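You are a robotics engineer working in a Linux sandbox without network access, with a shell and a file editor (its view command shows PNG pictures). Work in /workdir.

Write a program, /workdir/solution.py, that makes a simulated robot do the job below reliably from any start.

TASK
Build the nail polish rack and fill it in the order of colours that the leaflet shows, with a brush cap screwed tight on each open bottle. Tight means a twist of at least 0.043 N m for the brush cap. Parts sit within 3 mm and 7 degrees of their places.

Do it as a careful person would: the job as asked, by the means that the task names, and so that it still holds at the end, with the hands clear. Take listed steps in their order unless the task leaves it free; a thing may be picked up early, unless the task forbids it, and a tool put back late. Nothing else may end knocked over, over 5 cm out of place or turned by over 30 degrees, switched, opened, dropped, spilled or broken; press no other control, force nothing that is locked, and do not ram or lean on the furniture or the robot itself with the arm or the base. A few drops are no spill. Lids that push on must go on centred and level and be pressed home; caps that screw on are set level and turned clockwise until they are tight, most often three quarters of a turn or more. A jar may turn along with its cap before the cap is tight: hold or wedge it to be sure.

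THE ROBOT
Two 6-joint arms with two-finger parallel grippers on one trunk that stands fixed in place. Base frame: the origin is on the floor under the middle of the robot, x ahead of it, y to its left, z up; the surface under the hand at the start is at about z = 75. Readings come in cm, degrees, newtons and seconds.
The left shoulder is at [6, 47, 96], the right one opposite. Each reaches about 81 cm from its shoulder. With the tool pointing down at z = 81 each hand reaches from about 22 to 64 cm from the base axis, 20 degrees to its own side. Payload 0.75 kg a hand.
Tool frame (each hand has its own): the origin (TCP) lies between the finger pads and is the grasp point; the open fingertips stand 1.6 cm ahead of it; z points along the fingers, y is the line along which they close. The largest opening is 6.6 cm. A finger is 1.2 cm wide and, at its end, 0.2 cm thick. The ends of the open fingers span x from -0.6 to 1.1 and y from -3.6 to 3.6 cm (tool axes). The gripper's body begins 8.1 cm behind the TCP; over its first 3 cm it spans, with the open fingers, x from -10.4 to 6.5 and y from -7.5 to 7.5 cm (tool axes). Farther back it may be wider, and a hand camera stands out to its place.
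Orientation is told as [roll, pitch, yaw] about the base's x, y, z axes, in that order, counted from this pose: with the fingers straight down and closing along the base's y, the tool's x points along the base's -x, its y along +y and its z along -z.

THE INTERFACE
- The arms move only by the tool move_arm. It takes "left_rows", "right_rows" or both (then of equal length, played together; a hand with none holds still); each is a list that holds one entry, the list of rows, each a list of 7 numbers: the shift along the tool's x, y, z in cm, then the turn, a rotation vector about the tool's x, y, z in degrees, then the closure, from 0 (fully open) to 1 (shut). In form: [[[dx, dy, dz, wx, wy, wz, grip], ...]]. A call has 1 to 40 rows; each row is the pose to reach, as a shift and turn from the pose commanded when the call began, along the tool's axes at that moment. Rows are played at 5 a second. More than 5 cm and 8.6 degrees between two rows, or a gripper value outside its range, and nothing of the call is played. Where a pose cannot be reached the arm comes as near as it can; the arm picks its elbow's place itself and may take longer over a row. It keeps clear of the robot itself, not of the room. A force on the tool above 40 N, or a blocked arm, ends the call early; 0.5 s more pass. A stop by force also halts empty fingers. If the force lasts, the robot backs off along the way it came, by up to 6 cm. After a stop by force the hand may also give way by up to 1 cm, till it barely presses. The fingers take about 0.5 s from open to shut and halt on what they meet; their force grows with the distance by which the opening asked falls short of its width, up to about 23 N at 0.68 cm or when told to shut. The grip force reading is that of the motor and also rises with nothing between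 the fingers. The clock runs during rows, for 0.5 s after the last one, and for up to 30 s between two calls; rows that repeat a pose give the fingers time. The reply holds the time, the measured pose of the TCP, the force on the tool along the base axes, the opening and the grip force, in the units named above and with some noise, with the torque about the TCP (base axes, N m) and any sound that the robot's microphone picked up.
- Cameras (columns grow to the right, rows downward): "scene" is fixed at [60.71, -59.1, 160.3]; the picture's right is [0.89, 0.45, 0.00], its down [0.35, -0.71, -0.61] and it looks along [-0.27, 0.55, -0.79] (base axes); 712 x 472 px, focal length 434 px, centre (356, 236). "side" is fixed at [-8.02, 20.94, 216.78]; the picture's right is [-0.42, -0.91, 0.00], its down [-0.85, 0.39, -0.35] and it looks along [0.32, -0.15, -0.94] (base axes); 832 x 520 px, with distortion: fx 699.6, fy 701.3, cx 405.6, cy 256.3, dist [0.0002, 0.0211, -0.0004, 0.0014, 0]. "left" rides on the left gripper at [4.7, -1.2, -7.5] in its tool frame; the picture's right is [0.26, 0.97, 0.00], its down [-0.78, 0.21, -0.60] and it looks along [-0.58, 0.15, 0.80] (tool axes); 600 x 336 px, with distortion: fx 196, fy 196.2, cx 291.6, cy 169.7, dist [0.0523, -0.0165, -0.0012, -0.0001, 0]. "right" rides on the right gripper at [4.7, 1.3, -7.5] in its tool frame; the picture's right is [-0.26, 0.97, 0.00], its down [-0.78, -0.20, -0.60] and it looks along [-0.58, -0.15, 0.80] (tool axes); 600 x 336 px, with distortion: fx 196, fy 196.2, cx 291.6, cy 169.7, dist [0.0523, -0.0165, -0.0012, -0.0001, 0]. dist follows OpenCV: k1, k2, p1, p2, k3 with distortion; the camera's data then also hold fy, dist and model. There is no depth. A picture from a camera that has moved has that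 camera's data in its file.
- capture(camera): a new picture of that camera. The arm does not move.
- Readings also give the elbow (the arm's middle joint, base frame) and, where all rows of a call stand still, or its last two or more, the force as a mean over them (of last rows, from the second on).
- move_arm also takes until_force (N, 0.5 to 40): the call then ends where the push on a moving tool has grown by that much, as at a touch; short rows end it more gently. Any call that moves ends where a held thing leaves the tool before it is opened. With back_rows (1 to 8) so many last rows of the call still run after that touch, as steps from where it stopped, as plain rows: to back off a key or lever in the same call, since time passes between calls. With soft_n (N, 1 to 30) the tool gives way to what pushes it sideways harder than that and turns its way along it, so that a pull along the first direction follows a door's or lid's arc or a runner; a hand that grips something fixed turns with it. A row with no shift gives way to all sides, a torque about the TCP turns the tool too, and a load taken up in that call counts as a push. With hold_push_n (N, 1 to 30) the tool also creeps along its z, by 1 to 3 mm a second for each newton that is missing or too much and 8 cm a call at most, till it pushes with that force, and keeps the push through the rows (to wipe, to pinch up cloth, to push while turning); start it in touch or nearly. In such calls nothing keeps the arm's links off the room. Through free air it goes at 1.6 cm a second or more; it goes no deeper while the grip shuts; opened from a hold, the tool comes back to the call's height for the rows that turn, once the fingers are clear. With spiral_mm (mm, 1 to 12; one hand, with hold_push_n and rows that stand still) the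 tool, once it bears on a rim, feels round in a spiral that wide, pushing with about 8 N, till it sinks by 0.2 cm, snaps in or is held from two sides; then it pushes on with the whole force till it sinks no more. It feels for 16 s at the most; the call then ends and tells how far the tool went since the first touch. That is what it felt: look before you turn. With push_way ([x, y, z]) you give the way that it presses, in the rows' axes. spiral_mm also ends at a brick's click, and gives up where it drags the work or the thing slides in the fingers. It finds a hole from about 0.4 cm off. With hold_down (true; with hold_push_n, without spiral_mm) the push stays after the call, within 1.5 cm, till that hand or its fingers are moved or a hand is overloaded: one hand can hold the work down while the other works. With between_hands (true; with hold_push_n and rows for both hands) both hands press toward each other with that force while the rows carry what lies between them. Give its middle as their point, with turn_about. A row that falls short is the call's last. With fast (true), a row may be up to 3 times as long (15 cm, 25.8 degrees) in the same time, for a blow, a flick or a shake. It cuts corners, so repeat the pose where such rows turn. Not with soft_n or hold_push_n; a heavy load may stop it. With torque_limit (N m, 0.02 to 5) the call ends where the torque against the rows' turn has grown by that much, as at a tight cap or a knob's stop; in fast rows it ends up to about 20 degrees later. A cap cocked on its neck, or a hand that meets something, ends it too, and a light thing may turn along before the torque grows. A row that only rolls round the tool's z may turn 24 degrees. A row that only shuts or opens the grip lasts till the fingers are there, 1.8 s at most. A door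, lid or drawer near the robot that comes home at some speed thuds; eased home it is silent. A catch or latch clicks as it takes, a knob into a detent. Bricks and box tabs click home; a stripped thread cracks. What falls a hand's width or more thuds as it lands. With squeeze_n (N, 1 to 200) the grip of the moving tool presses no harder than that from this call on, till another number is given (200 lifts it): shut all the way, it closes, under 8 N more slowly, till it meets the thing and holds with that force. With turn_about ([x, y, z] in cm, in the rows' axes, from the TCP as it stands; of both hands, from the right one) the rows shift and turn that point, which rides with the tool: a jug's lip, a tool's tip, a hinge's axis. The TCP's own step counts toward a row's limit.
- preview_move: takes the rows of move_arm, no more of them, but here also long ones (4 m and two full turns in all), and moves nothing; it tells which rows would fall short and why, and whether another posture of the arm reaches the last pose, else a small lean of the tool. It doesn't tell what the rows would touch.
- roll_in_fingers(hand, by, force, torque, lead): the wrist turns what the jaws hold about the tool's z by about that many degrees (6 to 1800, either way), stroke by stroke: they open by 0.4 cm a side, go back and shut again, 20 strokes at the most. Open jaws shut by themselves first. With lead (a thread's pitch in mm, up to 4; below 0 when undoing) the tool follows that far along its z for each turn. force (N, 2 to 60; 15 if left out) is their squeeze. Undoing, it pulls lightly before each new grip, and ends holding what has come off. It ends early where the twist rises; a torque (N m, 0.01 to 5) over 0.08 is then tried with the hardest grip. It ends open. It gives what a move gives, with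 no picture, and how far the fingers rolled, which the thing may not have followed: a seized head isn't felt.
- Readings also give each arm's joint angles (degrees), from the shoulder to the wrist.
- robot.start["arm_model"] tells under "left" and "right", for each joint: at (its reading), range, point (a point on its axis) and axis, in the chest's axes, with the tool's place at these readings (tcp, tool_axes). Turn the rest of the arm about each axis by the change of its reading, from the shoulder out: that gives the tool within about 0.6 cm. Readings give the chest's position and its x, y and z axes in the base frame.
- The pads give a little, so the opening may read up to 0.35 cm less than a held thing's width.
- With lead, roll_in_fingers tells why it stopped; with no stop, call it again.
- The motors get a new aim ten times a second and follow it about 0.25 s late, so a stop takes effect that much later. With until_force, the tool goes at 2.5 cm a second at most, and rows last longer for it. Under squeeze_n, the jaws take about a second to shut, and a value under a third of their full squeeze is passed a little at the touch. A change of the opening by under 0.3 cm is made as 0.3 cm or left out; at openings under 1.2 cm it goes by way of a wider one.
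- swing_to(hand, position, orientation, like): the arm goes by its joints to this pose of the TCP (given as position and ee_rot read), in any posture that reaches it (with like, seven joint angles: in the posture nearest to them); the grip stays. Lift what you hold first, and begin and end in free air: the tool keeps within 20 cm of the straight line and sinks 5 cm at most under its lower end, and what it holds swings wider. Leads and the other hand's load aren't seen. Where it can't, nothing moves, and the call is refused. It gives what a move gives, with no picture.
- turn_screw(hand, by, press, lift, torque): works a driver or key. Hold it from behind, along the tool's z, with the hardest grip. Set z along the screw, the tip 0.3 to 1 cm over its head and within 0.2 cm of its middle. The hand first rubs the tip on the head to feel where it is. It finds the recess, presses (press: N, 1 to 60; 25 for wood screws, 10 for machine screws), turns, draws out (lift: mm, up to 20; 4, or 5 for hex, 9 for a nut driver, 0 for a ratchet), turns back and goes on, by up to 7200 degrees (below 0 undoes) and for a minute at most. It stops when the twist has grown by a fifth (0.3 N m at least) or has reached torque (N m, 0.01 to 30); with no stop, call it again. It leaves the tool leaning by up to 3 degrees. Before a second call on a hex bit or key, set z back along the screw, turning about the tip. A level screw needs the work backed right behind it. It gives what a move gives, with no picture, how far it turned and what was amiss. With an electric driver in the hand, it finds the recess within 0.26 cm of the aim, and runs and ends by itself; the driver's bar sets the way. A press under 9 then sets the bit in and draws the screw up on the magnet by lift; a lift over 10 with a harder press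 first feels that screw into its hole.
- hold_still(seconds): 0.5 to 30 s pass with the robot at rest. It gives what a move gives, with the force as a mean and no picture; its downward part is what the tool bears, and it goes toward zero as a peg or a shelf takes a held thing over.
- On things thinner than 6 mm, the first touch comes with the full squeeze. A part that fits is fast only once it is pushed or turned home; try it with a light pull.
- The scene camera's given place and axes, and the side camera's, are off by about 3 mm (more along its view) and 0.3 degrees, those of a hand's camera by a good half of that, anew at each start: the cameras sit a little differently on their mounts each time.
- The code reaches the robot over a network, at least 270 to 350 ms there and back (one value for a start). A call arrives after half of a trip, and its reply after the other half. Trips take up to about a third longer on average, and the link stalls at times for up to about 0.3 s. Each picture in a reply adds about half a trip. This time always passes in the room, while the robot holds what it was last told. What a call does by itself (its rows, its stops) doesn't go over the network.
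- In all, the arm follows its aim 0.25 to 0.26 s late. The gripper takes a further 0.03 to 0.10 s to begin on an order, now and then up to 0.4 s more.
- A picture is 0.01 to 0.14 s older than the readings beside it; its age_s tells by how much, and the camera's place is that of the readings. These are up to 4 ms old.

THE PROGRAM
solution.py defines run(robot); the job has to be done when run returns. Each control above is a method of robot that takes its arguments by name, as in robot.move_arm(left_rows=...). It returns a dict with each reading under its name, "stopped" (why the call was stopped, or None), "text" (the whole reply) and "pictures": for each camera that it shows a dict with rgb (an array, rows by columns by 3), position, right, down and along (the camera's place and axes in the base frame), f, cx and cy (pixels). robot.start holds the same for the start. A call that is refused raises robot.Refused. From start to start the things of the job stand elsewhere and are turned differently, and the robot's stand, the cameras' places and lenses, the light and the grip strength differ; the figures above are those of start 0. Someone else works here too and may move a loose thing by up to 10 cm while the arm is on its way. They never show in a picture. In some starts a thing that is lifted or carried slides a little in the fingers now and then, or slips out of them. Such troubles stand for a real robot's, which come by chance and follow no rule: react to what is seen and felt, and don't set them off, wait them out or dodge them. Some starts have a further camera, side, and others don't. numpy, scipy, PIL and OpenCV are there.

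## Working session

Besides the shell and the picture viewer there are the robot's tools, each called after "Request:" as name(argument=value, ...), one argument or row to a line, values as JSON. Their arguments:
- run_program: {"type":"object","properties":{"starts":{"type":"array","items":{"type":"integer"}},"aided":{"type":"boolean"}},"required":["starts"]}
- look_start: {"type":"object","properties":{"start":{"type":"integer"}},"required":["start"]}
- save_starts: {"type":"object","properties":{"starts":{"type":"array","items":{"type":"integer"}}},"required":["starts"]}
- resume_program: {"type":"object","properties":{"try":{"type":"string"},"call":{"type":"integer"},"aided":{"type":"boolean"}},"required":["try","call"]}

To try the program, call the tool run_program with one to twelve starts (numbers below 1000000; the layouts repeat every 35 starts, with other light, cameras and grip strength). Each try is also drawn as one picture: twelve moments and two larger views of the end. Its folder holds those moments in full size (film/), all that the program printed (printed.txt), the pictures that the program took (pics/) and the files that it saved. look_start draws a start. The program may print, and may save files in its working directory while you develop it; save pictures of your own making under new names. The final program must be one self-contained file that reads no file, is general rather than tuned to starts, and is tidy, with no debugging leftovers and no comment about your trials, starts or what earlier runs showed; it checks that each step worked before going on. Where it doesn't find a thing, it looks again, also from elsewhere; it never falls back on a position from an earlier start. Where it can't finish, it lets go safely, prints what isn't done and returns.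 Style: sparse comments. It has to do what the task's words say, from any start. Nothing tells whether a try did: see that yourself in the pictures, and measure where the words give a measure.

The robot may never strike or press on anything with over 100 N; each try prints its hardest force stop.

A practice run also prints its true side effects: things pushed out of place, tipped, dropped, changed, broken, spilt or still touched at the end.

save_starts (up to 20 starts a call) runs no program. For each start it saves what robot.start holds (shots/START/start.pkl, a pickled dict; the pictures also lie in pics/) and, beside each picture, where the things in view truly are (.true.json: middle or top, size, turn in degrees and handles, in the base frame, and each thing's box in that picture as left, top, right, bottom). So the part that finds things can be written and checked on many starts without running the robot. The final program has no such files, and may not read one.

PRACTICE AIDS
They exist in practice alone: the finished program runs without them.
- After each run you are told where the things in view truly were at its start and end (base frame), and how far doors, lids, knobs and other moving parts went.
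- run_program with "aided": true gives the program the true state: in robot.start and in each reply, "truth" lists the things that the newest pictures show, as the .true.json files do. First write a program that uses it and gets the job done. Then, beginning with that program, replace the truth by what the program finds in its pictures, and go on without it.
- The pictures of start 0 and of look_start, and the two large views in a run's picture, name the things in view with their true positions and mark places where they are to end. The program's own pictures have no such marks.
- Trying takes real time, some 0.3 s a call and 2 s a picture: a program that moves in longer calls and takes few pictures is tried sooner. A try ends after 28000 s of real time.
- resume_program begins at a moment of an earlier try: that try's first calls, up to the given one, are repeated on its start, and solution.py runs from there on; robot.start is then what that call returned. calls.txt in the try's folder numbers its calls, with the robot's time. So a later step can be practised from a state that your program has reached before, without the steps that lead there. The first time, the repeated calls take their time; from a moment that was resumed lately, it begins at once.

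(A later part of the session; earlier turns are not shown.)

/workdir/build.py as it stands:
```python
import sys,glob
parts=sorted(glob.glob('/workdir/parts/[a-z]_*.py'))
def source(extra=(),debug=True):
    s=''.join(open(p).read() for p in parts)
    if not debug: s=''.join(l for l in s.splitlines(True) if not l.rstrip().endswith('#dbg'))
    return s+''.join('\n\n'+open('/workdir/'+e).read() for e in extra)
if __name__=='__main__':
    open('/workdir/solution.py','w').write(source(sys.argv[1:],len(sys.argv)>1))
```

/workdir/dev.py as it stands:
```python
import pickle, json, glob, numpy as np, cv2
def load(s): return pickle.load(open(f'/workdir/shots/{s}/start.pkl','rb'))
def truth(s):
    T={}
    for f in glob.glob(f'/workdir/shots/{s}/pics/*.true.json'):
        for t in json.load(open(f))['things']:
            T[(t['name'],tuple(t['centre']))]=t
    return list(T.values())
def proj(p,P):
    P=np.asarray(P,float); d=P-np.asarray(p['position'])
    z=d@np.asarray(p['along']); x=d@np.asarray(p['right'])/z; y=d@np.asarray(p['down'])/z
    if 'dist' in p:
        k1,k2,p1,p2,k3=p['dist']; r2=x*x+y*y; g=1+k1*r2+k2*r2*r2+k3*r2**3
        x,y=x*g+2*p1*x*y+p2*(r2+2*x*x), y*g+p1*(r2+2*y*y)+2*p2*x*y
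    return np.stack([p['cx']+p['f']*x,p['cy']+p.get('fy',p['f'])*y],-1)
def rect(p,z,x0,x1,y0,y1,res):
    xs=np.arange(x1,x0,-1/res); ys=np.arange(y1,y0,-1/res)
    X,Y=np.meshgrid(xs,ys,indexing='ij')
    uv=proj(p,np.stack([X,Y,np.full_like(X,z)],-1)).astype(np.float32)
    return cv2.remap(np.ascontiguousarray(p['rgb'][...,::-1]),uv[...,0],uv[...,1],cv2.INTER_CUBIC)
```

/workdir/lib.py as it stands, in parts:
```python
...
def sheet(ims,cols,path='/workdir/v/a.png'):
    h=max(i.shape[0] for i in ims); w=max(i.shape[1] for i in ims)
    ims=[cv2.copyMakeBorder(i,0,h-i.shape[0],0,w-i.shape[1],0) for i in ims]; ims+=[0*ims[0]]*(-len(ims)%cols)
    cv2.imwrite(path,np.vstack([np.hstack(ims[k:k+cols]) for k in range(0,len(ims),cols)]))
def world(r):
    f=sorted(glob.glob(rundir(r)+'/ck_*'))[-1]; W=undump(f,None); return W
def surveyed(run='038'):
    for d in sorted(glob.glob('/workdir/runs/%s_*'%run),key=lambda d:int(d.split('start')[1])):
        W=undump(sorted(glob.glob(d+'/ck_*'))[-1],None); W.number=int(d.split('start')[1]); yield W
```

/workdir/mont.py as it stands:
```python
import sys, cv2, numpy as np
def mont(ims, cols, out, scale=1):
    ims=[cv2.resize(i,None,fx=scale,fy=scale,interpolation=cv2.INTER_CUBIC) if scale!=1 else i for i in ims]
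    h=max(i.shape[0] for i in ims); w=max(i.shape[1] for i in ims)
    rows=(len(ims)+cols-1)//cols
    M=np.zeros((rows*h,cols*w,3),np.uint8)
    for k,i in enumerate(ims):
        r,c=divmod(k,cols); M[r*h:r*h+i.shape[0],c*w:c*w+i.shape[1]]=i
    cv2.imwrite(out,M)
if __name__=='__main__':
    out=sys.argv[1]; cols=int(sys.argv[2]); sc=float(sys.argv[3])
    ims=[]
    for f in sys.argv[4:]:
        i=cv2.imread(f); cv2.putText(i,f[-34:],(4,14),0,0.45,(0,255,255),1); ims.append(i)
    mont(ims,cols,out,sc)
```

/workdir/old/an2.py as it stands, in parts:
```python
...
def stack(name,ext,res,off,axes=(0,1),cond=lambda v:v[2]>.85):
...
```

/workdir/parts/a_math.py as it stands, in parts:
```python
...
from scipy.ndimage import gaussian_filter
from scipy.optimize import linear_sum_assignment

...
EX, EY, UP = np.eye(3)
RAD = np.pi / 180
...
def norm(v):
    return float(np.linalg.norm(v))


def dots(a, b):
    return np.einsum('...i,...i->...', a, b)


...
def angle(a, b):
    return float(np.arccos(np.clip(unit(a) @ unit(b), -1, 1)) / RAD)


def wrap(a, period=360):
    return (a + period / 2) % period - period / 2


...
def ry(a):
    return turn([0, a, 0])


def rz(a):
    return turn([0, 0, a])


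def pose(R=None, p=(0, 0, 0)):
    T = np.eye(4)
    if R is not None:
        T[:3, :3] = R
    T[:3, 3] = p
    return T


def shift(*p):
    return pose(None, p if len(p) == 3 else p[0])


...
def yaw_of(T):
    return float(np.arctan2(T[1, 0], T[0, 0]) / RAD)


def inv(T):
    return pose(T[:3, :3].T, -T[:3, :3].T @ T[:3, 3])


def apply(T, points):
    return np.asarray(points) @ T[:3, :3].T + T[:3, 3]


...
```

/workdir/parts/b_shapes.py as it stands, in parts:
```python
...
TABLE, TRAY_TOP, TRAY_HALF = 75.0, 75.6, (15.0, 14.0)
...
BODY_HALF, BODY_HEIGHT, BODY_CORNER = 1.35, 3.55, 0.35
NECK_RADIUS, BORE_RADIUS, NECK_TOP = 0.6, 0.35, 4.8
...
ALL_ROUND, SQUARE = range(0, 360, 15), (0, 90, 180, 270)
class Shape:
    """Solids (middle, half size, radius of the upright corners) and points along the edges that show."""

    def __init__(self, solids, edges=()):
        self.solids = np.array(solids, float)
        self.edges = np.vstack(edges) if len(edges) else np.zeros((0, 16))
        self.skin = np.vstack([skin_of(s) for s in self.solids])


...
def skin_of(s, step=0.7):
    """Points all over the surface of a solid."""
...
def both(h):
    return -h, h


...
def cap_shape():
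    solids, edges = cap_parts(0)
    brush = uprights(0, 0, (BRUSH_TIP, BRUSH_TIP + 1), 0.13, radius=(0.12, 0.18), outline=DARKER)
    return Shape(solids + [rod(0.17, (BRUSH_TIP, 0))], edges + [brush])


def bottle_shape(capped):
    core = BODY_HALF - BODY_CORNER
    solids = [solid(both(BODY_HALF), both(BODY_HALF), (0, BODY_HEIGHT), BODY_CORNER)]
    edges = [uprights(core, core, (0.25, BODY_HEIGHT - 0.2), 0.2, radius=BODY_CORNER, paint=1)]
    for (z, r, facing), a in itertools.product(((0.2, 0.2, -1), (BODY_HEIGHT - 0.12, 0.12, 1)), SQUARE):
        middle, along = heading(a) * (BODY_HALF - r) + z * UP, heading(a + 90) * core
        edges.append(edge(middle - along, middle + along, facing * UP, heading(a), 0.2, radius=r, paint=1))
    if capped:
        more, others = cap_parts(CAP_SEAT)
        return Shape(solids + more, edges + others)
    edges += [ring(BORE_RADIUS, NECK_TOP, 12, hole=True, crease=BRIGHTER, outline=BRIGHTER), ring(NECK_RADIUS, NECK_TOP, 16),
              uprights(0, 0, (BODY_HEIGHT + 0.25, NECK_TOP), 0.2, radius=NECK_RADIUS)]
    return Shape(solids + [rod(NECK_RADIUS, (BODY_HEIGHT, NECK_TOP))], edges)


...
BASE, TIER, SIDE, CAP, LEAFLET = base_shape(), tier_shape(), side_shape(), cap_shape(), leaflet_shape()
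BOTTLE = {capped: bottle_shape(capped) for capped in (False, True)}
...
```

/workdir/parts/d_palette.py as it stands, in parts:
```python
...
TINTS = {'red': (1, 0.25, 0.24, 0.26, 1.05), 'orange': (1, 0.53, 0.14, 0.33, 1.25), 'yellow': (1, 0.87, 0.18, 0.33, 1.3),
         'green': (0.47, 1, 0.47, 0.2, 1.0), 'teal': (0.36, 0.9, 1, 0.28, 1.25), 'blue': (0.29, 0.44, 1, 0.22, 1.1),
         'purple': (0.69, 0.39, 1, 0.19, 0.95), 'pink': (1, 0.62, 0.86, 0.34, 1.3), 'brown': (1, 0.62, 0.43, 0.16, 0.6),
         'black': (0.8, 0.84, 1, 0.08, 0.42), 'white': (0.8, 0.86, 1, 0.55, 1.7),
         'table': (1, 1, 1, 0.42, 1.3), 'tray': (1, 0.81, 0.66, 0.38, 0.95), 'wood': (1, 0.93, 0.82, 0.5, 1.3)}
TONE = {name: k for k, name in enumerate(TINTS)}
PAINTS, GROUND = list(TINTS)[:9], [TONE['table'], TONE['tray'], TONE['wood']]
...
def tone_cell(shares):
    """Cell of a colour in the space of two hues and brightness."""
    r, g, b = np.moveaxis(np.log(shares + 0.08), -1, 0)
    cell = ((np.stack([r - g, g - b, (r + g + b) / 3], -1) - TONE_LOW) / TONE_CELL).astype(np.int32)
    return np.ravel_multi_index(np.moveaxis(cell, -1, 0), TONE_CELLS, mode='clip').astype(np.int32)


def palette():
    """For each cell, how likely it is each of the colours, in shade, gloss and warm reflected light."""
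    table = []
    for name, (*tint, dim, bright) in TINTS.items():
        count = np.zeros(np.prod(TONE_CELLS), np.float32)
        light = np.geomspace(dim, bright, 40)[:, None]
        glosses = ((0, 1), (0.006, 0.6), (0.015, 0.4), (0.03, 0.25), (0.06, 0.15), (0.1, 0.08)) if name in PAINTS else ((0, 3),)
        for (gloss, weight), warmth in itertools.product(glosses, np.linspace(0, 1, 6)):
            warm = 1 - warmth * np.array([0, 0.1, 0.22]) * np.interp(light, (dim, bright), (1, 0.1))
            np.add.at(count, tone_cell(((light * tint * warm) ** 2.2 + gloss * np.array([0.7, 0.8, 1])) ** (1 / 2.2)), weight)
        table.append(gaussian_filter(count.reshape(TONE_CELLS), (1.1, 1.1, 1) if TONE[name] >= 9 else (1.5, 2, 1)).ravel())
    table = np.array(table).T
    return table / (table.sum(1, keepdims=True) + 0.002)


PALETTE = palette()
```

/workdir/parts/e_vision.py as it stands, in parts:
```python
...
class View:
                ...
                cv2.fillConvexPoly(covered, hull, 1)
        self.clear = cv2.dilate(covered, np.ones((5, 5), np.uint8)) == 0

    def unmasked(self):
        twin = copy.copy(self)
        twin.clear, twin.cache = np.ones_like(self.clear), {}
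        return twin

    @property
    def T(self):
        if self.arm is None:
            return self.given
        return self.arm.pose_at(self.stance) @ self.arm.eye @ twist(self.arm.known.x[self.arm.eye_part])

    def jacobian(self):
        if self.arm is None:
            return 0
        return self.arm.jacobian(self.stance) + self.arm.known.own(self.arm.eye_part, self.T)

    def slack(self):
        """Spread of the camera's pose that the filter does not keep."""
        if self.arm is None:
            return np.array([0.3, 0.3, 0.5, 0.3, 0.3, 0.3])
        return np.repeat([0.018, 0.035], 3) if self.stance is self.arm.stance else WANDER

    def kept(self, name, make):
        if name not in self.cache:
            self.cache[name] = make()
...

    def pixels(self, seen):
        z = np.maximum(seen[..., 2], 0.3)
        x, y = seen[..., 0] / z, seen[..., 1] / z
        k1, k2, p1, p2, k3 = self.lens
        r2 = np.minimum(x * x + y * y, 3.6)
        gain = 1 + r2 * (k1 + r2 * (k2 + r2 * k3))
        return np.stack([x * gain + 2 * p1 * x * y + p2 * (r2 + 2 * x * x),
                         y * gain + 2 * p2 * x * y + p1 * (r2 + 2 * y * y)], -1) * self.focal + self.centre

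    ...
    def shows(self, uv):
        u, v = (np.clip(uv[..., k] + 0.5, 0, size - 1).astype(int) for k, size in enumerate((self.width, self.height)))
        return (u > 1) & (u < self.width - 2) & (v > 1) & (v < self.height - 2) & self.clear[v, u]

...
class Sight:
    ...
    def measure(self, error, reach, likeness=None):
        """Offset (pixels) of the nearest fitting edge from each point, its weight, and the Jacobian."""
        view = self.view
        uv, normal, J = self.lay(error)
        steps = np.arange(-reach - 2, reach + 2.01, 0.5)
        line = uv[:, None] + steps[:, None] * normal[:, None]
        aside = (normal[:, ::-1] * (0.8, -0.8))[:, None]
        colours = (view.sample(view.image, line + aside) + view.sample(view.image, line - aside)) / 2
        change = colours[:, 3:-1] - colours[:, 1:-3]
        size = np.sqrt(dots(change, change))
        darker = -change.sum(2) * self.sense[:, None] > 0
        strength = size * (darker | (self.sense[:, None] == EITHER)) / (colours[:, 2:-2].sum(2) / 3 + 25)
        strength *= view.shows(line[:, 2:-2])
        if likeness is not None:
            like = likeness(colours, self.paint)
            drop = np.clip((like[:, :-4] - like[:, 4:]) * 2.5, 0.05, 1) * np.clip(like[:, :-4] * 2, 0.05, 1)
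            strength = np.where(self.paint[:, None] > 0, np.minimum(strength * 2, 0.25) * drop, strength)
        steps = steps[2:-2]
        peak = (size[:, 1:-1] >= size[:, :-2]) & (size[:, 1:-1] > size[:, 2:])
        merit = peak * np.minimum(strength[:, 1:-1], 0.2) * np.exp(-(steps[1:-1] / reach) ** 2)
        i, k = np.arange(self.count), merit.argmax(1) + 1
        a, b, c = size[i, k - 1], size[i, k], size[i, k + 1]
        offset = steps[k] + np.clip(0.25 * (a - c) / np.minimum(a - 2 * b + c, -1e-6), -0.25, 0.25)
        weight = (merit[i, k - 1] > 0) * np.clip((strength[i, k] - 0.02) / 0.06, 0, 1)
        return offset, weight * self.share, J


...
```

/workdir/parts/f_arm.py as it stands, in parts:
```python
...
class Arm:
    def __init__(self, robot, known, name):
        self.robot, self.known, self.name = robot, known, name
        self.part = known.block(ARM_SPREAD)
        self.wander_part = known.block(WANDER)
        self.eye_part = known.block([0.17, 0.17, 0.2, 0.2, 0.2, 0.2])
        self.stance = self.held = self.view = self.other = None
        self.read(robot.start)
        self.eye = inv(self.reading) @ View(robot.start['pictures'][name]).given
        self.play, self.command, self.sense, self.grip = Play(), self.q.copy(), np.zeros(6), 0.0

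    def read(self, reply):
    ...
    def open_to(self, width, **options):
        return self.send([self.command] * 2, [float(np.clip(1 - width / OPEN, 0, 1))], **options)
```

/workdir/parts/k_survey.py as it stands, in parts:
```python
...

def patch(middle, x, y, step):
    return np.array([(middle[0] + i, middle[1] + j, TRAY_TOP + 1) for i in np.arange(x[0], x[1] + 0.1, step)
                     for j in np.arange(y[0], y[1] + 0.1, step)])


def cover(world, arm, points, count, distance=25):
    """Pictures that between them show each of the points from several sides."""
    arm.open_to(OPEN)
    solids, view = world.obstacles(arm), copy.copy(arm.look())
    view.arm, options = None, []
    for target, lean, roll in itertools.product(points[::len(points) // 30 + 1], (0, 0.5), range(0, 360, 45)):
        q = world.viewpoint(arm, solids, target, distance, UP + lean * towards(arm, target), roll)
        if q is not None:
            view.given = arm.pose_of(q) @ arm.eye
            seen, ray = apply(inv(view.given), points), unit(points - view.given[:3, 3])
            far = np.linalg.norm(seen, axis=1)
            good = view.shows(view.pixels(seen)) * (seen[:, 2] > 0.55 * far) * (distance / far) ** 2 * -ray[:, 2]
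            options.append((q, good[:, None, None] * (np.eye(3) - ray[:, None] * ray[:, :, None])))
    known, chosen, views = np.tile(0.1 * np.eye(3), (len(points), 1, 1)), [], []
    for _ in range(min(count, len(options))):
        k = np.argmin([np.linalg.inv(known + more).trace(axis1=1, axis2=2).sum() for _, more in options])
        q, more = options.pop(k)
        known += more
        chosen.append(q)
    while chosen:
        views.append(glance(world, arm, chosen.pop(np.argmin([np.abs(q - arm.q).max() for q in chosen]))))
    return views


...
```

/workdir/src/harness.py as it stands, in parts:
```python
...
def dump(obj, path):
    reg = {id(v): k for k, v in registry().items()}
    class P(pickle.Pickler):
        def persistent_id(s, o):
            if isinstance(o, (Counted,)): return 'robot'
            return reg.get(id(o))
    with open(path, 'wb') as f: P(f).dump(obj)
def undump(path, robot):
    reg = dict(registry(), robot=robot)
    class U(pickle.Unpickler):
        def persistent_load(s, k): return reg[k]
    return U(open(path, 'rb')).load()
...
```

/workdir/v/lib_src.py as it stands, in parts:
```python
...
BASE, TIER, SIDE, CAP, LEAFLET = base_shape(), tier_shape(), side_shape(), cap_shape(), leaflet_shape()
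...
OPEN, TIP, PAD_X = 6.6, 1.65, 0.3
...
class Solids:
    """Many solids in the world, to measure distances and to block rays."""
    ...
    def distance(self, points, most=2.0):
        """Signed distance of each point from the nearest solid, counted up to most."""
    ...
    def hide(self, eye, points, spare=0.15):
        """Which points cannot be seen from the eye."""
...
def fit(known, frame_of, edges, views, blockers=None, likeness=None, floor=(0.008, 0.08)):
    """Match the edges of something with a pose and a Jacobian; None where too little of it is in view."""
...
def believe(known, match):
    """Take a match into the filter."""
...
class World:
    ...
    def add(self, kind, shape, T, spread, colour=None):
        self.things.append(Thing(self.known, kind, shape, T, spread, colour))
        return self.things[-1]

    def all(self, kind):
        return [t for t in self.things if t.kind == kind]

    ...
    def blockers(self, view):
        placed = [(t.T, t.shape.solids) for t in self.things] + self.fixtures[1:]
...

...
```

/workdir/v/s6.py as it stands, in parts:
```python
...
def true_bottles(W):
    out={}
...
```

View /workdir/v/a.png

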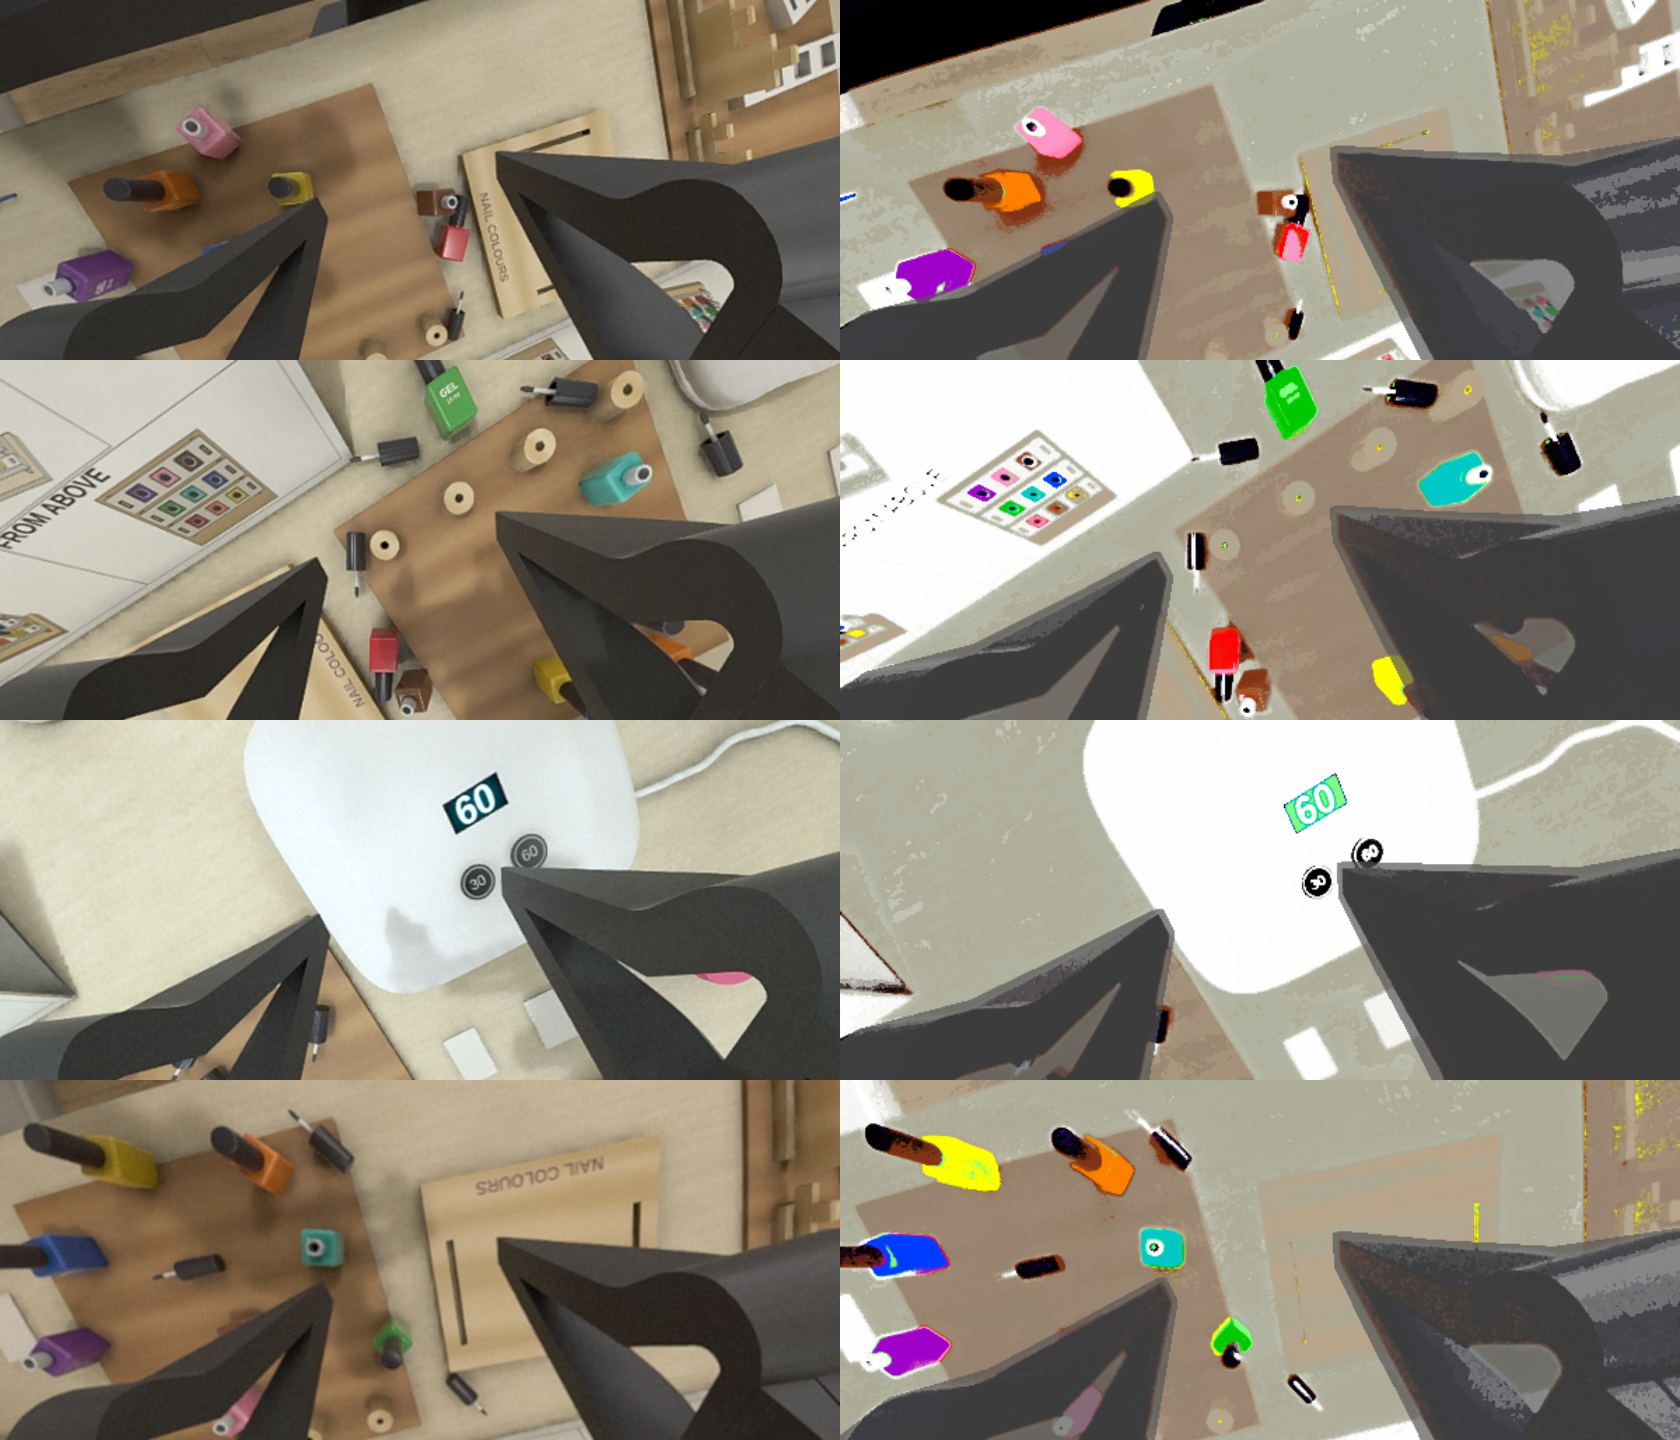

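```bash
cd /workdir; python3 - <<'E'
p='parts/d_palette.py'; s=open(p).read()
s=s.replace("warm = 1 - warmth * np.array([0, 0.1, 0.22])","warm = 1 - warmth * WARMER.get(name, 1) * np.array([0, 0.1, 0.22])")
s=s.replace("'tray': (1, 0.81, 0.66, 0.38, 0.95)","'tray': (1, 0.81, 0.66, 0.32, 0.95)")
s=s.replace("TONE = {name","WARMER = {'black': 2.0, 'tray': 1.3}\nTONE = {name")
s+='''

def verdicts(colour):
    """How much each cell speaks for the neck or brush, the body of this colour, and the cap."""
    worth = np.zeros((3, len(TINTS)), np.float32)
    worth[:, GROUND] = -1
    worth[0, [TONE['white'], TONE['black']]] = 1, 0.3
    worth[2, [TONE['black'], TONE['brown'], TONE['white']]] = 1, 0.3, -0.4
    if colour:
        worth[1, [TONE['white'], TONE['black'], TONE[colour]]] = -0.4, -0.15, 1
        worth[[0, 2], TONE[colour]] = -0.2
    return worth @ PALETTE.T
'''
open(p,'w').write(s)
p='parts/e_vision.py'; s=open(p).read()
s=s.replace('''    def pixels(self, seen):''','''    @property
    def tones(self):
        return self.kept('tones', lambda: tone_cell(self.image / self.arm.white))

    def spots(self, points):
        """Rows and columns of points, their distances, and which of them show."""
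        seen = apply(inv(self.T), points)
        uv, far = self.pixels(seen), np.sqrt(dots(seen, seen))
        u, v = (np.clip(uv[..., k] + 0.5, 0, size - 1).astype(int) for k, size in enumerate((self.width, self.height)))
        return (v, u), far, self.shows(uv) & (seen[..., 2] > 0.5 * far)

    def pixels(self, seen):''')
s=s.replace("like = likeness(colours, self.paint)","like = likeness(colours / view.arm.white, self.paint)")
open(p,'w').write(s)
p='parts/f_arm.py'; s=open(p).read()
s=s.replace("self.stance = self.held = self.view = self.other = None","self.stance = self.held = self.view = self.other = self.white = None")
open(p,'w').write(s)
p='parts/b_shapes.py'; s=open(p).read()
s=s.replace('''    def __init__(self, solids, edges=()):
        self.solids = np.array(solids, float)
        self.edges = np.vstack(edges) if len(edges) else np.zeros((0, 16))
        self.skin = np.vstack([skin_of(s) for s in self.solids])
''','''    def __init__(self, solids, edges, paints=()):
        self.solids, self.edges, self.paints = np.array(solids, float), np.vstack(edges), paints
        self.skin = np.vstack([skin_of(s) for s in self.solids])
''')
s=s.replace("edges + [brush])","edges + [brush], (2, 0))").replace("return Shape(solids + more, edges + others)","return Shape(solids + more, edges + others, (1, 2))").replace("(BODY_HEIGHT, NECK_TOP))], edges)","(BODY_HEIGHT, NECK_TOP))], edges, (1, 0))")
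open(p,'w').write(s)
E
cat > parts/h_small.py <<'E'


# ---------------------------------------------------------------- finding bottles and caps

def patch(middle, x, y, step, z=TRAY_TOP + 1):
    steps = [np.arange(low, high + 0.01, step) for low, high in (x, y)]
    return np.dstack([*np.meshgrid(middle[0] + steps[0], middle[1] + steps[1], indexing='ij'), np.full([len(s) for s in steps], z)])


def learn_white(world, arm, views, middle):
    """The colour of the bare table in this arm's camera."""
    solids = Solids([(t.T, t.shape.solids) for t in world.things])
    points = patch(middle, (-18, 17), (-45, 45), 1.5, TABLE).reshape(-1, 3)
    points, colours = points[solids.distance(points) > 1.5], []
    for view in views:
        at, _, shown = view.spots(points)
        colours.append(view.rgb[at][shown & ~solids.hide(view.T[:3, 3], points)])
    arm.white = np.median(np.vstack(colours), 0).astype(np.float32)


def ground(world, points):
    """Height of the table, or of the tray or base on it, under each point."""
    height = np.full(points.shape[:-1], TABLE)
    for thing in world.all('tray') + world.all('base'):
        plate = thing.shape.solids[0]
        inside = (np.abs((points - thing.at) @ thing.T[:3, :2]) < plate[3:5] - 0.1).all(-1)
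        height[inside] = TABLE + 2 * plate[5]
    return height


def blobs(world, views, grid, worth, count):
    """Points of a level grid that have the wanted colour from all sides, best first."""
    total, weight = 0, 0.3
    points = grid.reshape(-1, 3)
    for view in views:
        at, far, shown = view.spots(points)
        value = worth[view.tones[at]]
        doubtful = shown & (cv2.dilate((value > 0.3).astype(np.uint8).reshape(grid.shape[:2]), np.ones((3, 3))).ravel() > 0)
        if doubtful.any():
            shown[doubtful] = ~world.blockers(view).hide(view.T[:3, 3], points[doubtful])
        good = shown * np.clip(25 / far, 0, 1.3) ** 2
        total, weight = total + good * np.maximum(value, -0.3), weight + good
    score = cv2.blur(np.float32(total / weight).reshape(grid.shape[:2]), (3, 3))
    found = []
    while len(found) < count and score.max() > 0.12:
        at = grid[np.unravel_index(score.argmax(), score.shape)]
        found.append((float(score.max()), at))
        score[np.linalg.norm(grid - at, axis=2) < 2.3] = 0
    return found


def best_views(world, views, point, count=8):
    """The views that show a point best, with their weights."""
    points = point + 0.9 * np.vstack([np.eye(3), -np.eye(3)[:2]])
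    weights = []
    for view in views:
        _, far, shown = view.spots(points)
        weights.append((shown & ~world.blockers(view).hide(view.T[:3, 3], points, 1.5)).mean() ** 2 * min(25 / far[0], 1.5) ** 1.5)
    return [(views[k], weights[k]) for k in np.argsort(weights)[::-1][:count] if weights[k] > 0.1]


class Hunt:
    """Search for the pose in which a bottle or cap covers its own colours in all views."""

    def __init__(self, world, shape, worth, views):
        self.world, self.shape, self.worth, self.views = world, shape, worth, views
        self.middle = shape.solids[0, :3]
        parts = [skin_of(s * (1, 1, 1, 0.9, 0.9, 0.93, 0.9))[::2] for s in shape.solids]
        self.points, self.hull = np.vstack(parts) - self.middle, shape.skin[::3] - self.middle
        self.paint = np.repeat(shape.paints, [len(p) for p in parts])
        self.weight = np.concatenate([np.full(len(p), (0.3, 1, 0.6)[k] / len(p)) for p, k in zip(parts, shape.paints)])

    def rested(self, R, at):
        hull = self.hull @ R.transpose(0, 2, 1) + at[:, None]
        return at + (ground(self.world, hull) - hull[..., 2]).max(1)[:, None] * UP

    def score(self, R, at):
        points, total = self.points @ R.transpose(0, 2, 1) + at[:, None], 0
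        for view, weight in self.views:
            spots, _, shown = view.spots(points)
            total = total + weight * (self.worth[self.paint, view.tones[spots]] * shown) @ self.weight
        return total / (0.3 + sum(weight for _, weight in self.views))

    def run(self, near, turns):
        random = np.random.default_rng(2)
        spots = patch(near, both(0.8), both(0.8), 0.4).reshape(-1, 3)
        R, at = np.repeat(turns, len(spots), 0), np.tile(spots, (len(turns), 1))
        for size in (1, 0.7, 0.45, 0.25, 0):
            at = self.rested(R, at)
            score = self.score(R, at) - 0.03 * np.minimum(np.abs(R[:, 2]).sum(1) - 1, 0.3)
            best = np.argsort(-score)[:8]
            kept = np.tile(best, 20)
            moves = random.standard_normal((len(kept), 6)) * size * (0.25, 0.25, 0, 9, 9, 12) * (np.arange(len(kept)) >= 8)[:, None]
            moves[1::2, 3:5] = 0
            R, at = Rotation.from_rotvec(moves[:, 3:] * RAD).as_matrix() @ R[kept], at[kept] + moves[:, :3]
        return float(score[best[0]]), pose(R[0], at[0]) @ shift(-self.middle)


STANDING = np.array([rz(a) for a in range(0, 90, 15)])
LYING = [np.array([rz(a + b) @ ry(90) for a in (-30, -15, 0, 15, 30, 45)]) for b in SQUARE]


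def likely_poses(world, views, near, colour):
    """(score, shape, pose) of a bottle of this colour, or else of a cap, near a point: best first."""
    views, worth, found = best_views(world, views, near), verdicts(colour), []
    for shape in BOTTLE.values() if colour else [CAP]:
        hunt = Hunt(world, shape, worth, views)
        found += [(*hunt.run(near, turns), shape) for turns in LYING + [STANDING] * bool(colour)]
    return sorted(found, key=lambda f: -f[0])
E
sed -i 's/^from scipy.optimize import linear_sum_assignment/&\nfrom scipy.spatial.transform import Rotation/' parts/a_math.py
python3 - <<'E'
p='/workdir/parts/k_survey.py'; s=open(p).read()
a=s.index('def patch('); b=s.index('def cover(')
s=s[:a]+s[b:]
s=s.replace("    arm.open_to(OPEN)\n    solids, view","    arm.open_to(OPEN)\n    points = points.reshape(-1, 3)\n    solids, view")
open(p,'w').write(s)
E
cat > v/t1.py <<'E'
from lib import *
sys.path.insert(0,'v'); from s6 import true_bottles
for W in surveyed():
    if len(sys.argv)>1 and str(W.number) not in sys.argv[1:]: continue
    t0=time.time(); tr=W.all('tray'); mid=(tr[0].at+tr[1].at)/2; V=W.views['right']; a=W.arms['right']; learn_white(W,a,V,mid); L=true_bottles(W)
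    grid=patch(mid,(-24,32),(-57,5),.4,76.9); print('start',W.number)
    for c in PAINTS:
        B=blobs(W,V,grid,verdicts(c)[1],2); F=likely_poses(W,V,B[0][1],c); sc,T,sh=F[0]; capped=sh is BOTTLE[True]
        ctr=apply(T,(0,0,3.55 if capped else 2.4)); t=min(L,key=lambda t:norm(t['centre']-ctr))
        print(' %-6s'%c,np.array([b[0] for b in B]),np.array([f[0] for f in F[:4]]),'cap' if capped else 'open','' if capped==(max(t['size'])>6) else 'WRONG',ctr-t['centre'],'tilt %.0f/%.0f'%(angle(T[:3,2],UP),t['tilt']),'yaw %.0f'%wrap(yaw_of(T)-t['yaw'],90) if t['tilt']<30 else '')
        W.add('bottle',sh,T,np.ones(6),c)
    B=blobs(W,V,grid-(0,0,.7),verdicts(None)[2],6)
    for s,p in B: F=likely_poses(W,V,p,None); print(' cap %.2f'%s,p,np.array([f[0] for f in F]))
    print(time.time()-t0)
E
./py v/t1.py 22 26 | sed 's/  */ /g; s/\([ [-]\)0\./\1./g'
```

```text
start 22
 red [.83 .68] [.98 .98 .77 .77] cap [-.34 .22 .05] tilt 92/90 
 orange [.8 .46] [.9 .7 .43 .43] cap [.12 .07 .11] tilt 3/0 yaw 1
 yellow [.93 .75] [.84 .77 .6 .59] cap [.19 . .13] tilt 4/0 yaw -5
 green [.94 .8 ] [1.08 .91 .88 .74] cap [ .48 -.1 .05] tilt 90/90 
 teal [.93 .7 ] [.9 .63 .48 .45] open [-.1 -.1 .11] tilt 4/0 yaw -4
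 blue [.91 .48] [.73 .63 .43 .41] cap [ .1 -.03 .11] tilt 2/0 yaw 2
 purple [.91 .84] [.78 .58 .57 .56] open [ .04 -.07 .04] tilt 17/20 yaw -24
 pink [.93 .38] [.88 .54 .53 .49] open [.02 .05 .03] tilt 1/0 yaw 3
 brown [.42 .22] [.33 .22 .2 .14] open [ .19 .24 -.05] tilt 6/18 yaw 3
 cap .89 [ 15.17 -45.61 76.2 ] [.58 .58 .58 .57]
 cap .88 [17.57 -4.81 76.2 ] [.54 .53 .52 .5 ]
 cap .87 [ 15.17 -43.21 76.2 ] [.58 .58 .58 .57]
 cap .87 [ 15.17 -37.21 76.2 ] [.56 .56 .55 .53]
 cap .87 [ 15.17 -26.01 76.2 ] [.38 .37 .37 .36]
 cap .85 [ 15.17 -34.81 76.2 ] [.55 .54 .54 .54]
5.360957860946655
start 26
 red [.81 .47] [.84 .72 .53 .53] cap [ .02 -.21 .11] tilt 3/0 yaw -7
 orange [.94 .71] [1.09 1.09 .8 .77] cap [.26 .24 .16] tilt 88/81 
 yellow [.94 .66] [.88 .8 .75 .73] cap [ .09 -.23 .16] tilt 4/0 yaw 10
 green [.87 .32] [.74 .64 .4 .37] cap [-.03 -.16 .15] tilt 4/0 yaw -0
 teal [.95 .52] [.82 .49 .48 .46] open [ .14 -.09 .07] tilt 3/0 yaw -4
 blue [.95 .85] [1.22 1.22 .92 .91] cap [-.32 .13 -.33] tilt 91/69 
 purple [.93 .49] [.89 .46 .44 .41] open [ .08 -.04 .08] tilt 3/0 yaw -3
 pink [.91 .46] [.9 .54 .51 .49] open [ .01 -.11 .05] tilt 2/0 yaw 0
 brown [.52 .25] [.38 .08 .08 .04] open [ .24 -.17 .19] tilt 8/0 yaw 6
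 cap .86 [ 38.8 -56.76 76.2 ] [.47 .45 .36 .3 ]
 cap .79 [ 56.4 -45.56 76.2 ] [.35 .35 .21 .21]
 cap .62 [ 28.8 -12.36 76.2 ] [.24 .23 .22 .22]
 cap .60 [ 28.8 -14.76 76.2 ] [.2 .18 .17 .16]
 cap .59 [28.8 -8.36 76.2 ] [.21 .19 .19 .16]
 cap .57 [ 36.4 -57.56 76.2 ] [.48 .31 .28 .27]
5.590655326843262
```

```bash
cd /workdir; cat > parts/h_space.py <<'E'


# ---------------------------------------------------------------- the table and what else stands on it

def find_table_edge(world, views, middle):
    grid = patch(middle, (-30, -15), (-45, 45), 0.25, TABLE)[:, ::6]
    total, weight = 0, 1e-3
    for view in views:
        at, far, shown = view.spots(grid)
        good = shown * (view.T[0, 3] > grid[..., 0] - 3) / far ** 2
        total, weight = total + (good * PALETTE[view.tones[at], TONE['table']]).sum(1), weight + good.sum(1)
    share = total / weight
    return grid[np.argmin(np.cumsum(share - share[-12:].mean() / 2)), 0, 0]


def free_depths(world, view):
    """For each pixel, how far the camera looks through empty air."""
    bare = (PALETTE[:, GROUND].sum(1) > 0.6)[view.tones]
    depth = cv2.erode(np.float32(bare) * 200, np.ones((2, 2)))
    parts = [apply(t.T, skin_of(s, 2)) for t in world.things if t.kind != 'leaflet' for s in t.shape.solids[t.kind == 'tray':]]
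    for (rows, columns), far, shown in sorted(map(view.spots, parts), key=lambda seen: -seen[1].mean()):
        if shown.any():
            hull = cv2.convexHull(np.c_[columns, rows].astype(np.int32))
            cv2.fillConvexPoly(depth, hull, far.max() + 1)
            cv2.polylines(depth, [hull], True, far.max() + 1, 4)
    return depth


def find_clutter(world, views, middle, edge):
    cell = 0.7
    floor = patch(middle, (edge - middle[0] + 2, 42), (-68, -12), cell, TABLE + cell / 2)
    heights = np.zeros(floor.shape[:2])
    grid = floor[:, :, None] + np.arange(0, 22, cell)[:, None] * UP
    free = np.zeros(grid.shape[:3])
    for view in views:
        at, far, shown = view.spots(grid)
        free += shown * (far < free_depths(world, view)[at]) * (far < 70)
    return floor, free
E
cat > v/t2.py <<'E'
from lib import *
sys.path.insert(0,'v'); from s6 import true_bottles
ims=[]
for W in surveyed():
    if len(sys.argv)>1 and str(W.number) not in sys.argv[1:]: continue
    t0=time.time(); tr=W.all('tray'); mid=(tr[0].at+tr[1].at)/2; V=W.views['right']; a=W.arms['right']; learn_white(W,a,V,mid); learn_white(W,W.arms['left'],W.views['left'],mid)
    e=find_table_edge(W,V+W.views['left'],mid); print(W.number,e-mid[0],end=' ')
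    grid=patch(mid,(-24,32),(-57,5),.4,76.9)
    for c in PAINTS:
        B=blobs(W,V,grid,verdicts(c)[1],2); F=likely_poses(W,V,B[0][1],c); sc,T,sh=F[0]; W.add('bottle',sh,T,np.ones(6),c)
    for v in V+W.views['left']+W.fixed: v.cache={}
    dump(W,'v/w%d.pkl'%W.number)
    floor,free=find_clutter(W,V,mid,e); h=(np.cumsum(free>0,2)==0).sum(2)*.7
    im=cv2.applyColorMap(np.uint8(np.clip(h*11,0,255)),cv2.COLORMAP_TURBO)[::-1,::-1]; im=cv2.resize(im,None,fx=5,fy=5,interpolation=0); cv2.putText(im,str(W.number),(5,20),0,.7,(255,255,255),2); ims.append(im)
sheet(ims,4)
E
./py v/t2.py
```

```text
0 -20.5 2 -20.75 4 -20.75 6 -20.75 7 -20.75 10 -21.5 11 -20.5 13 -20.25 15 -20.5 16 -20.75 22 -20.75 26 -20.25 
```

View /workdir/v/a.png

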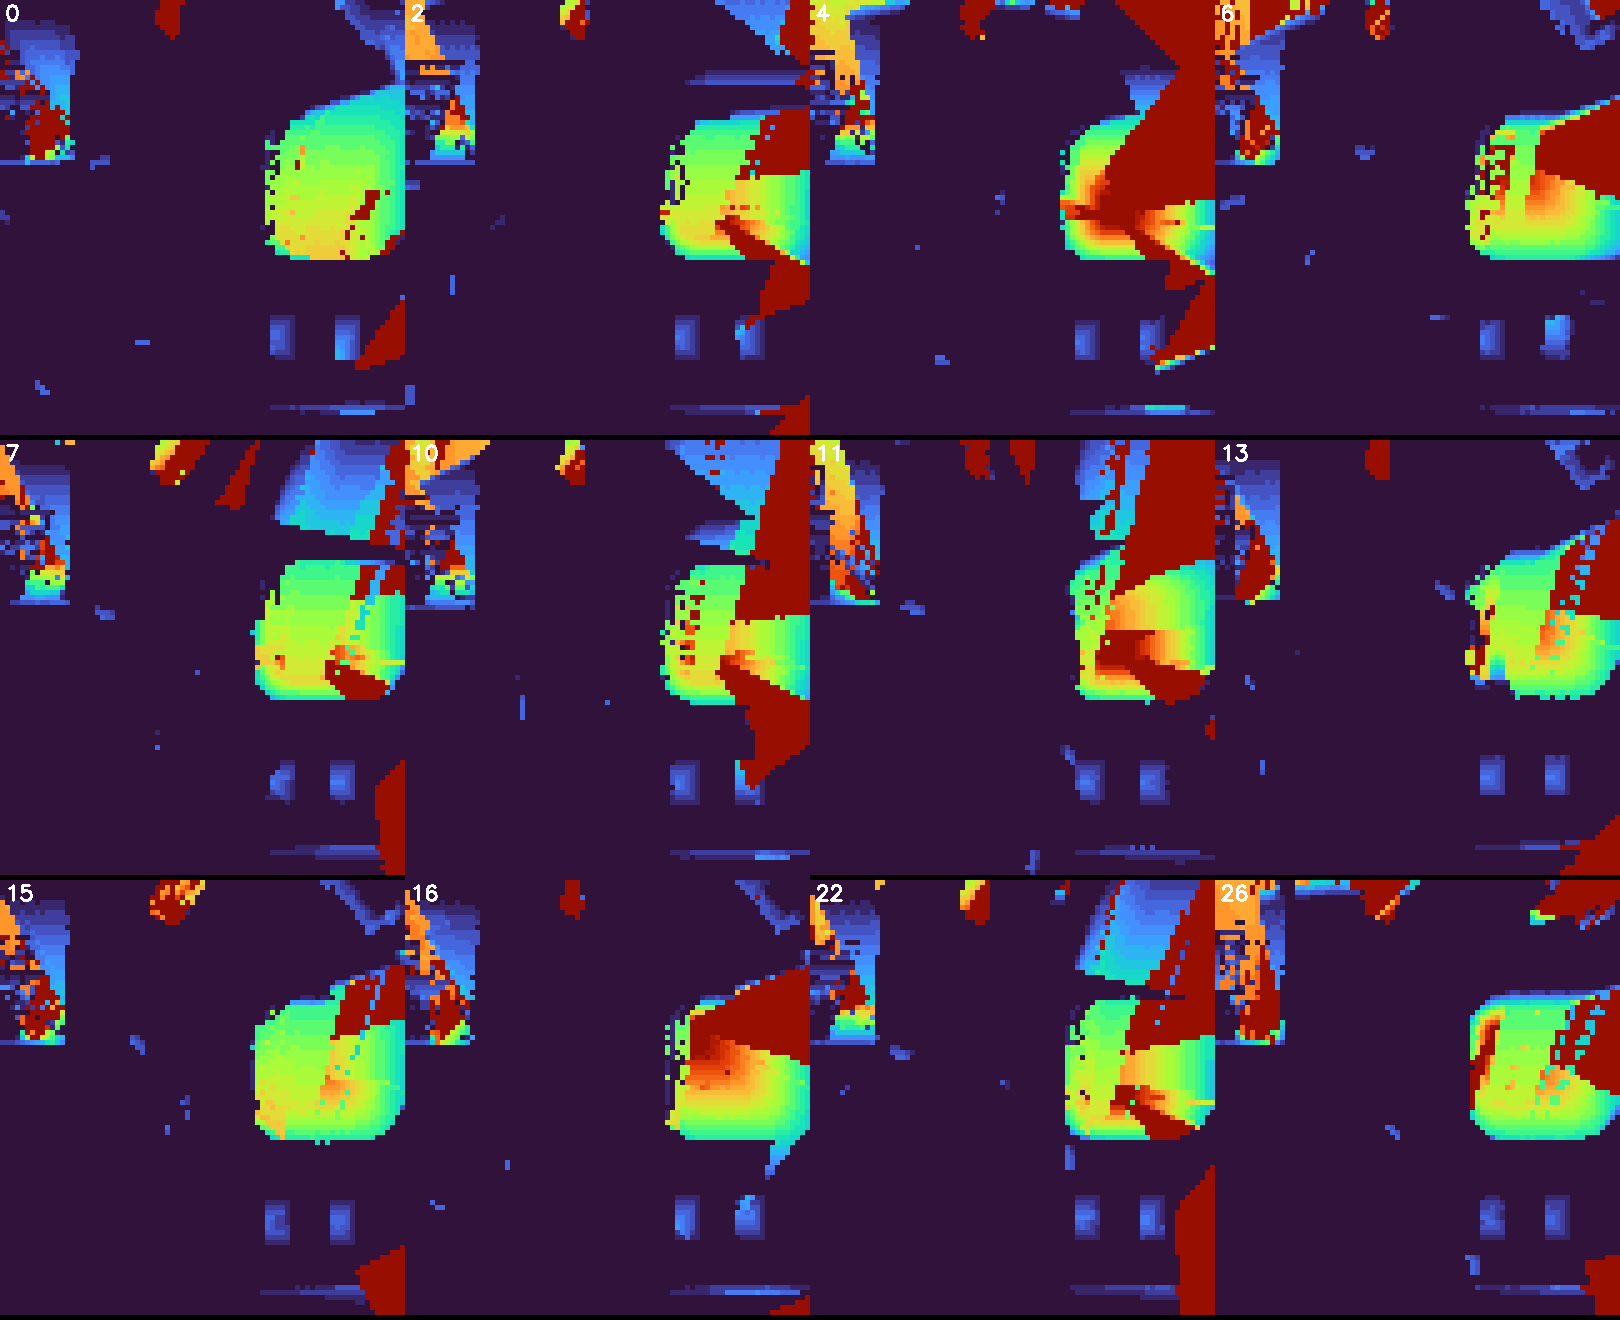

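```bash
cd /workdir; cat > v/t3.py <<'E'
from lib import *
cell=.4; X,Y,Z=np.meshgrid(np.arange(0,34,cell),np.arange(-72,-40,cell),np.arange(.2,14,cell),indexing='ij'); G=np.stack([X,Y,Z],-1)
tot=0;cnt=0
class A: pass
for n in (0,2,4,6,7,10,11,13,15,16,22,26):
    W=undump('v/w%d.pkl'%n,None); tr=W.all('tray'); mid=(tr[0].at+tr[1].at)/2; mid[2]=75
    B=[t for t in W.truth if t['name']=='polish rack base'][0]; off=(W.all('base')[0].at-B['centre'])*(1,1,0)
    lf=W.all('leaflet')[0]; m=fit(W.known,lf,LEAFLET.edges,W.views['right'],W.blockers); believe(W.known,m)
    print(n,'mid',mid[:2]-off[:2],'leaflet',lf.at-off,round(yaw_of(lf.T),1),round(angle(lf.T[:3,2],UP),1))
    anchor=np.r_[lf.at[0]-18.7,lf.at[1],75]
    for v in W.views['right']:
        at,far,sh=v.spots(G+anchor); bare=(PALETTE[:,GROUND[0]]>.6)[v.tones]; sh&=far<60; tot=tot+sh*bare[at]; cnt=cnt+sh; v.cache={}
f=tot/np.maximum(cnt,1); np.save('v/dry.npy',f); occ=f<.03
h=(np.cumsum(~occ,2)==0).sum(2)*cell
def show(a,xr,yr): return grid(cv2.resize(cv2.applyColorMap(np.uint8(np.clip(a,0,255)),cv2.COLORMAP_TURBO),None,fx=7,fy=7,interpolation=0),xr,yr,7/cell,2)
sheet([show((h*18).T[::-1],(0,34),(-72,-40)),np.vstack([show(np.sqrt(f[:,40].T[::-1])*500,(0,34),(0,14)),show(np.sqrt(f[38].T[::-1])*500,(-72,-40),(0,14))])],2)
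E
./py v/t3.py
```

```text
0 mid [44.33  6.44] leaflet [62.94  5.7  75.47] -90.2 60.2
2 mid [39.61 -3.83] leaflet [58.02 -4.38 75.3 ] -89.9 59.4
4 mid [39.73 -9.49] leaflet [57.97 -9.37 75.49] -90.1 60.1
6 mid [49.68 -4.52] leaflet [68.04 -4.43 75.3 ] -90.7 59.9
7 mid [39.7   0.82] leaflet [57.86  0.61 75.46] -90.0 59.1
10 mid [40.18 -4.09] leaflet [58.03 -4.31 75.3 ] -90.1 59.7
11 mid [49.42 10.88] leaflet [67.8  10.46 75.54] -90.0 60.3
13 mid [49.14  5.45] leaflet [67.9   5.58 75.47] -89.5 59.6
15 mid [44.46  5.48] leaflet [62.88  5.52 75.32] -90.1 59.3
16 mid [49.6   0.98] leaflet [67.94  0.57 75.36] -90.1 58.9
22 mid [39.5   0.51] leaflet [57.98  0.61 75.51] -90.2 60.1
26 mid [49.17 -9.36] leaflet [67.93 -9.4  75.41] -90.4 60.0Traceback (most recent call last):
  File "/workdir/v/t3.py", line 16, in <module>
    sheet([show((h*18).T[::-1],(0,34),(-72,-40)),np.vstack([show(np.sqrt(f[:,40].T[::-1])*500,(0,34),(0,14)),show(np.sqrt(f[38].T[::-1])*500,(-72,-40),(0,14))])],2)
                                                 ~~~~~~~~~^^^^^^^^^^^^^^^^^^^^^^^^^^^^^^^^^^^^^^^^^^^^^^^^^^^^^^^^^^^^^^^^^^^^^^^^^^^^^^^^^^^^^^^^^^^^^^^^^^^^^^
    return _nx.concatenate(arrs, 0, dtype=dtype, casting=casting)
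           ~~~~~~~~~~~~~~~^^^^^^^^^^^^^^^^^^^^^^^^^^^^^^^^^^^^^^^
ValueError: all the input array dimensions except for the concatenation axis must match exactly, but along dimension 1, the array at index 0 has size 595 and the array at index 1 has size 560
```

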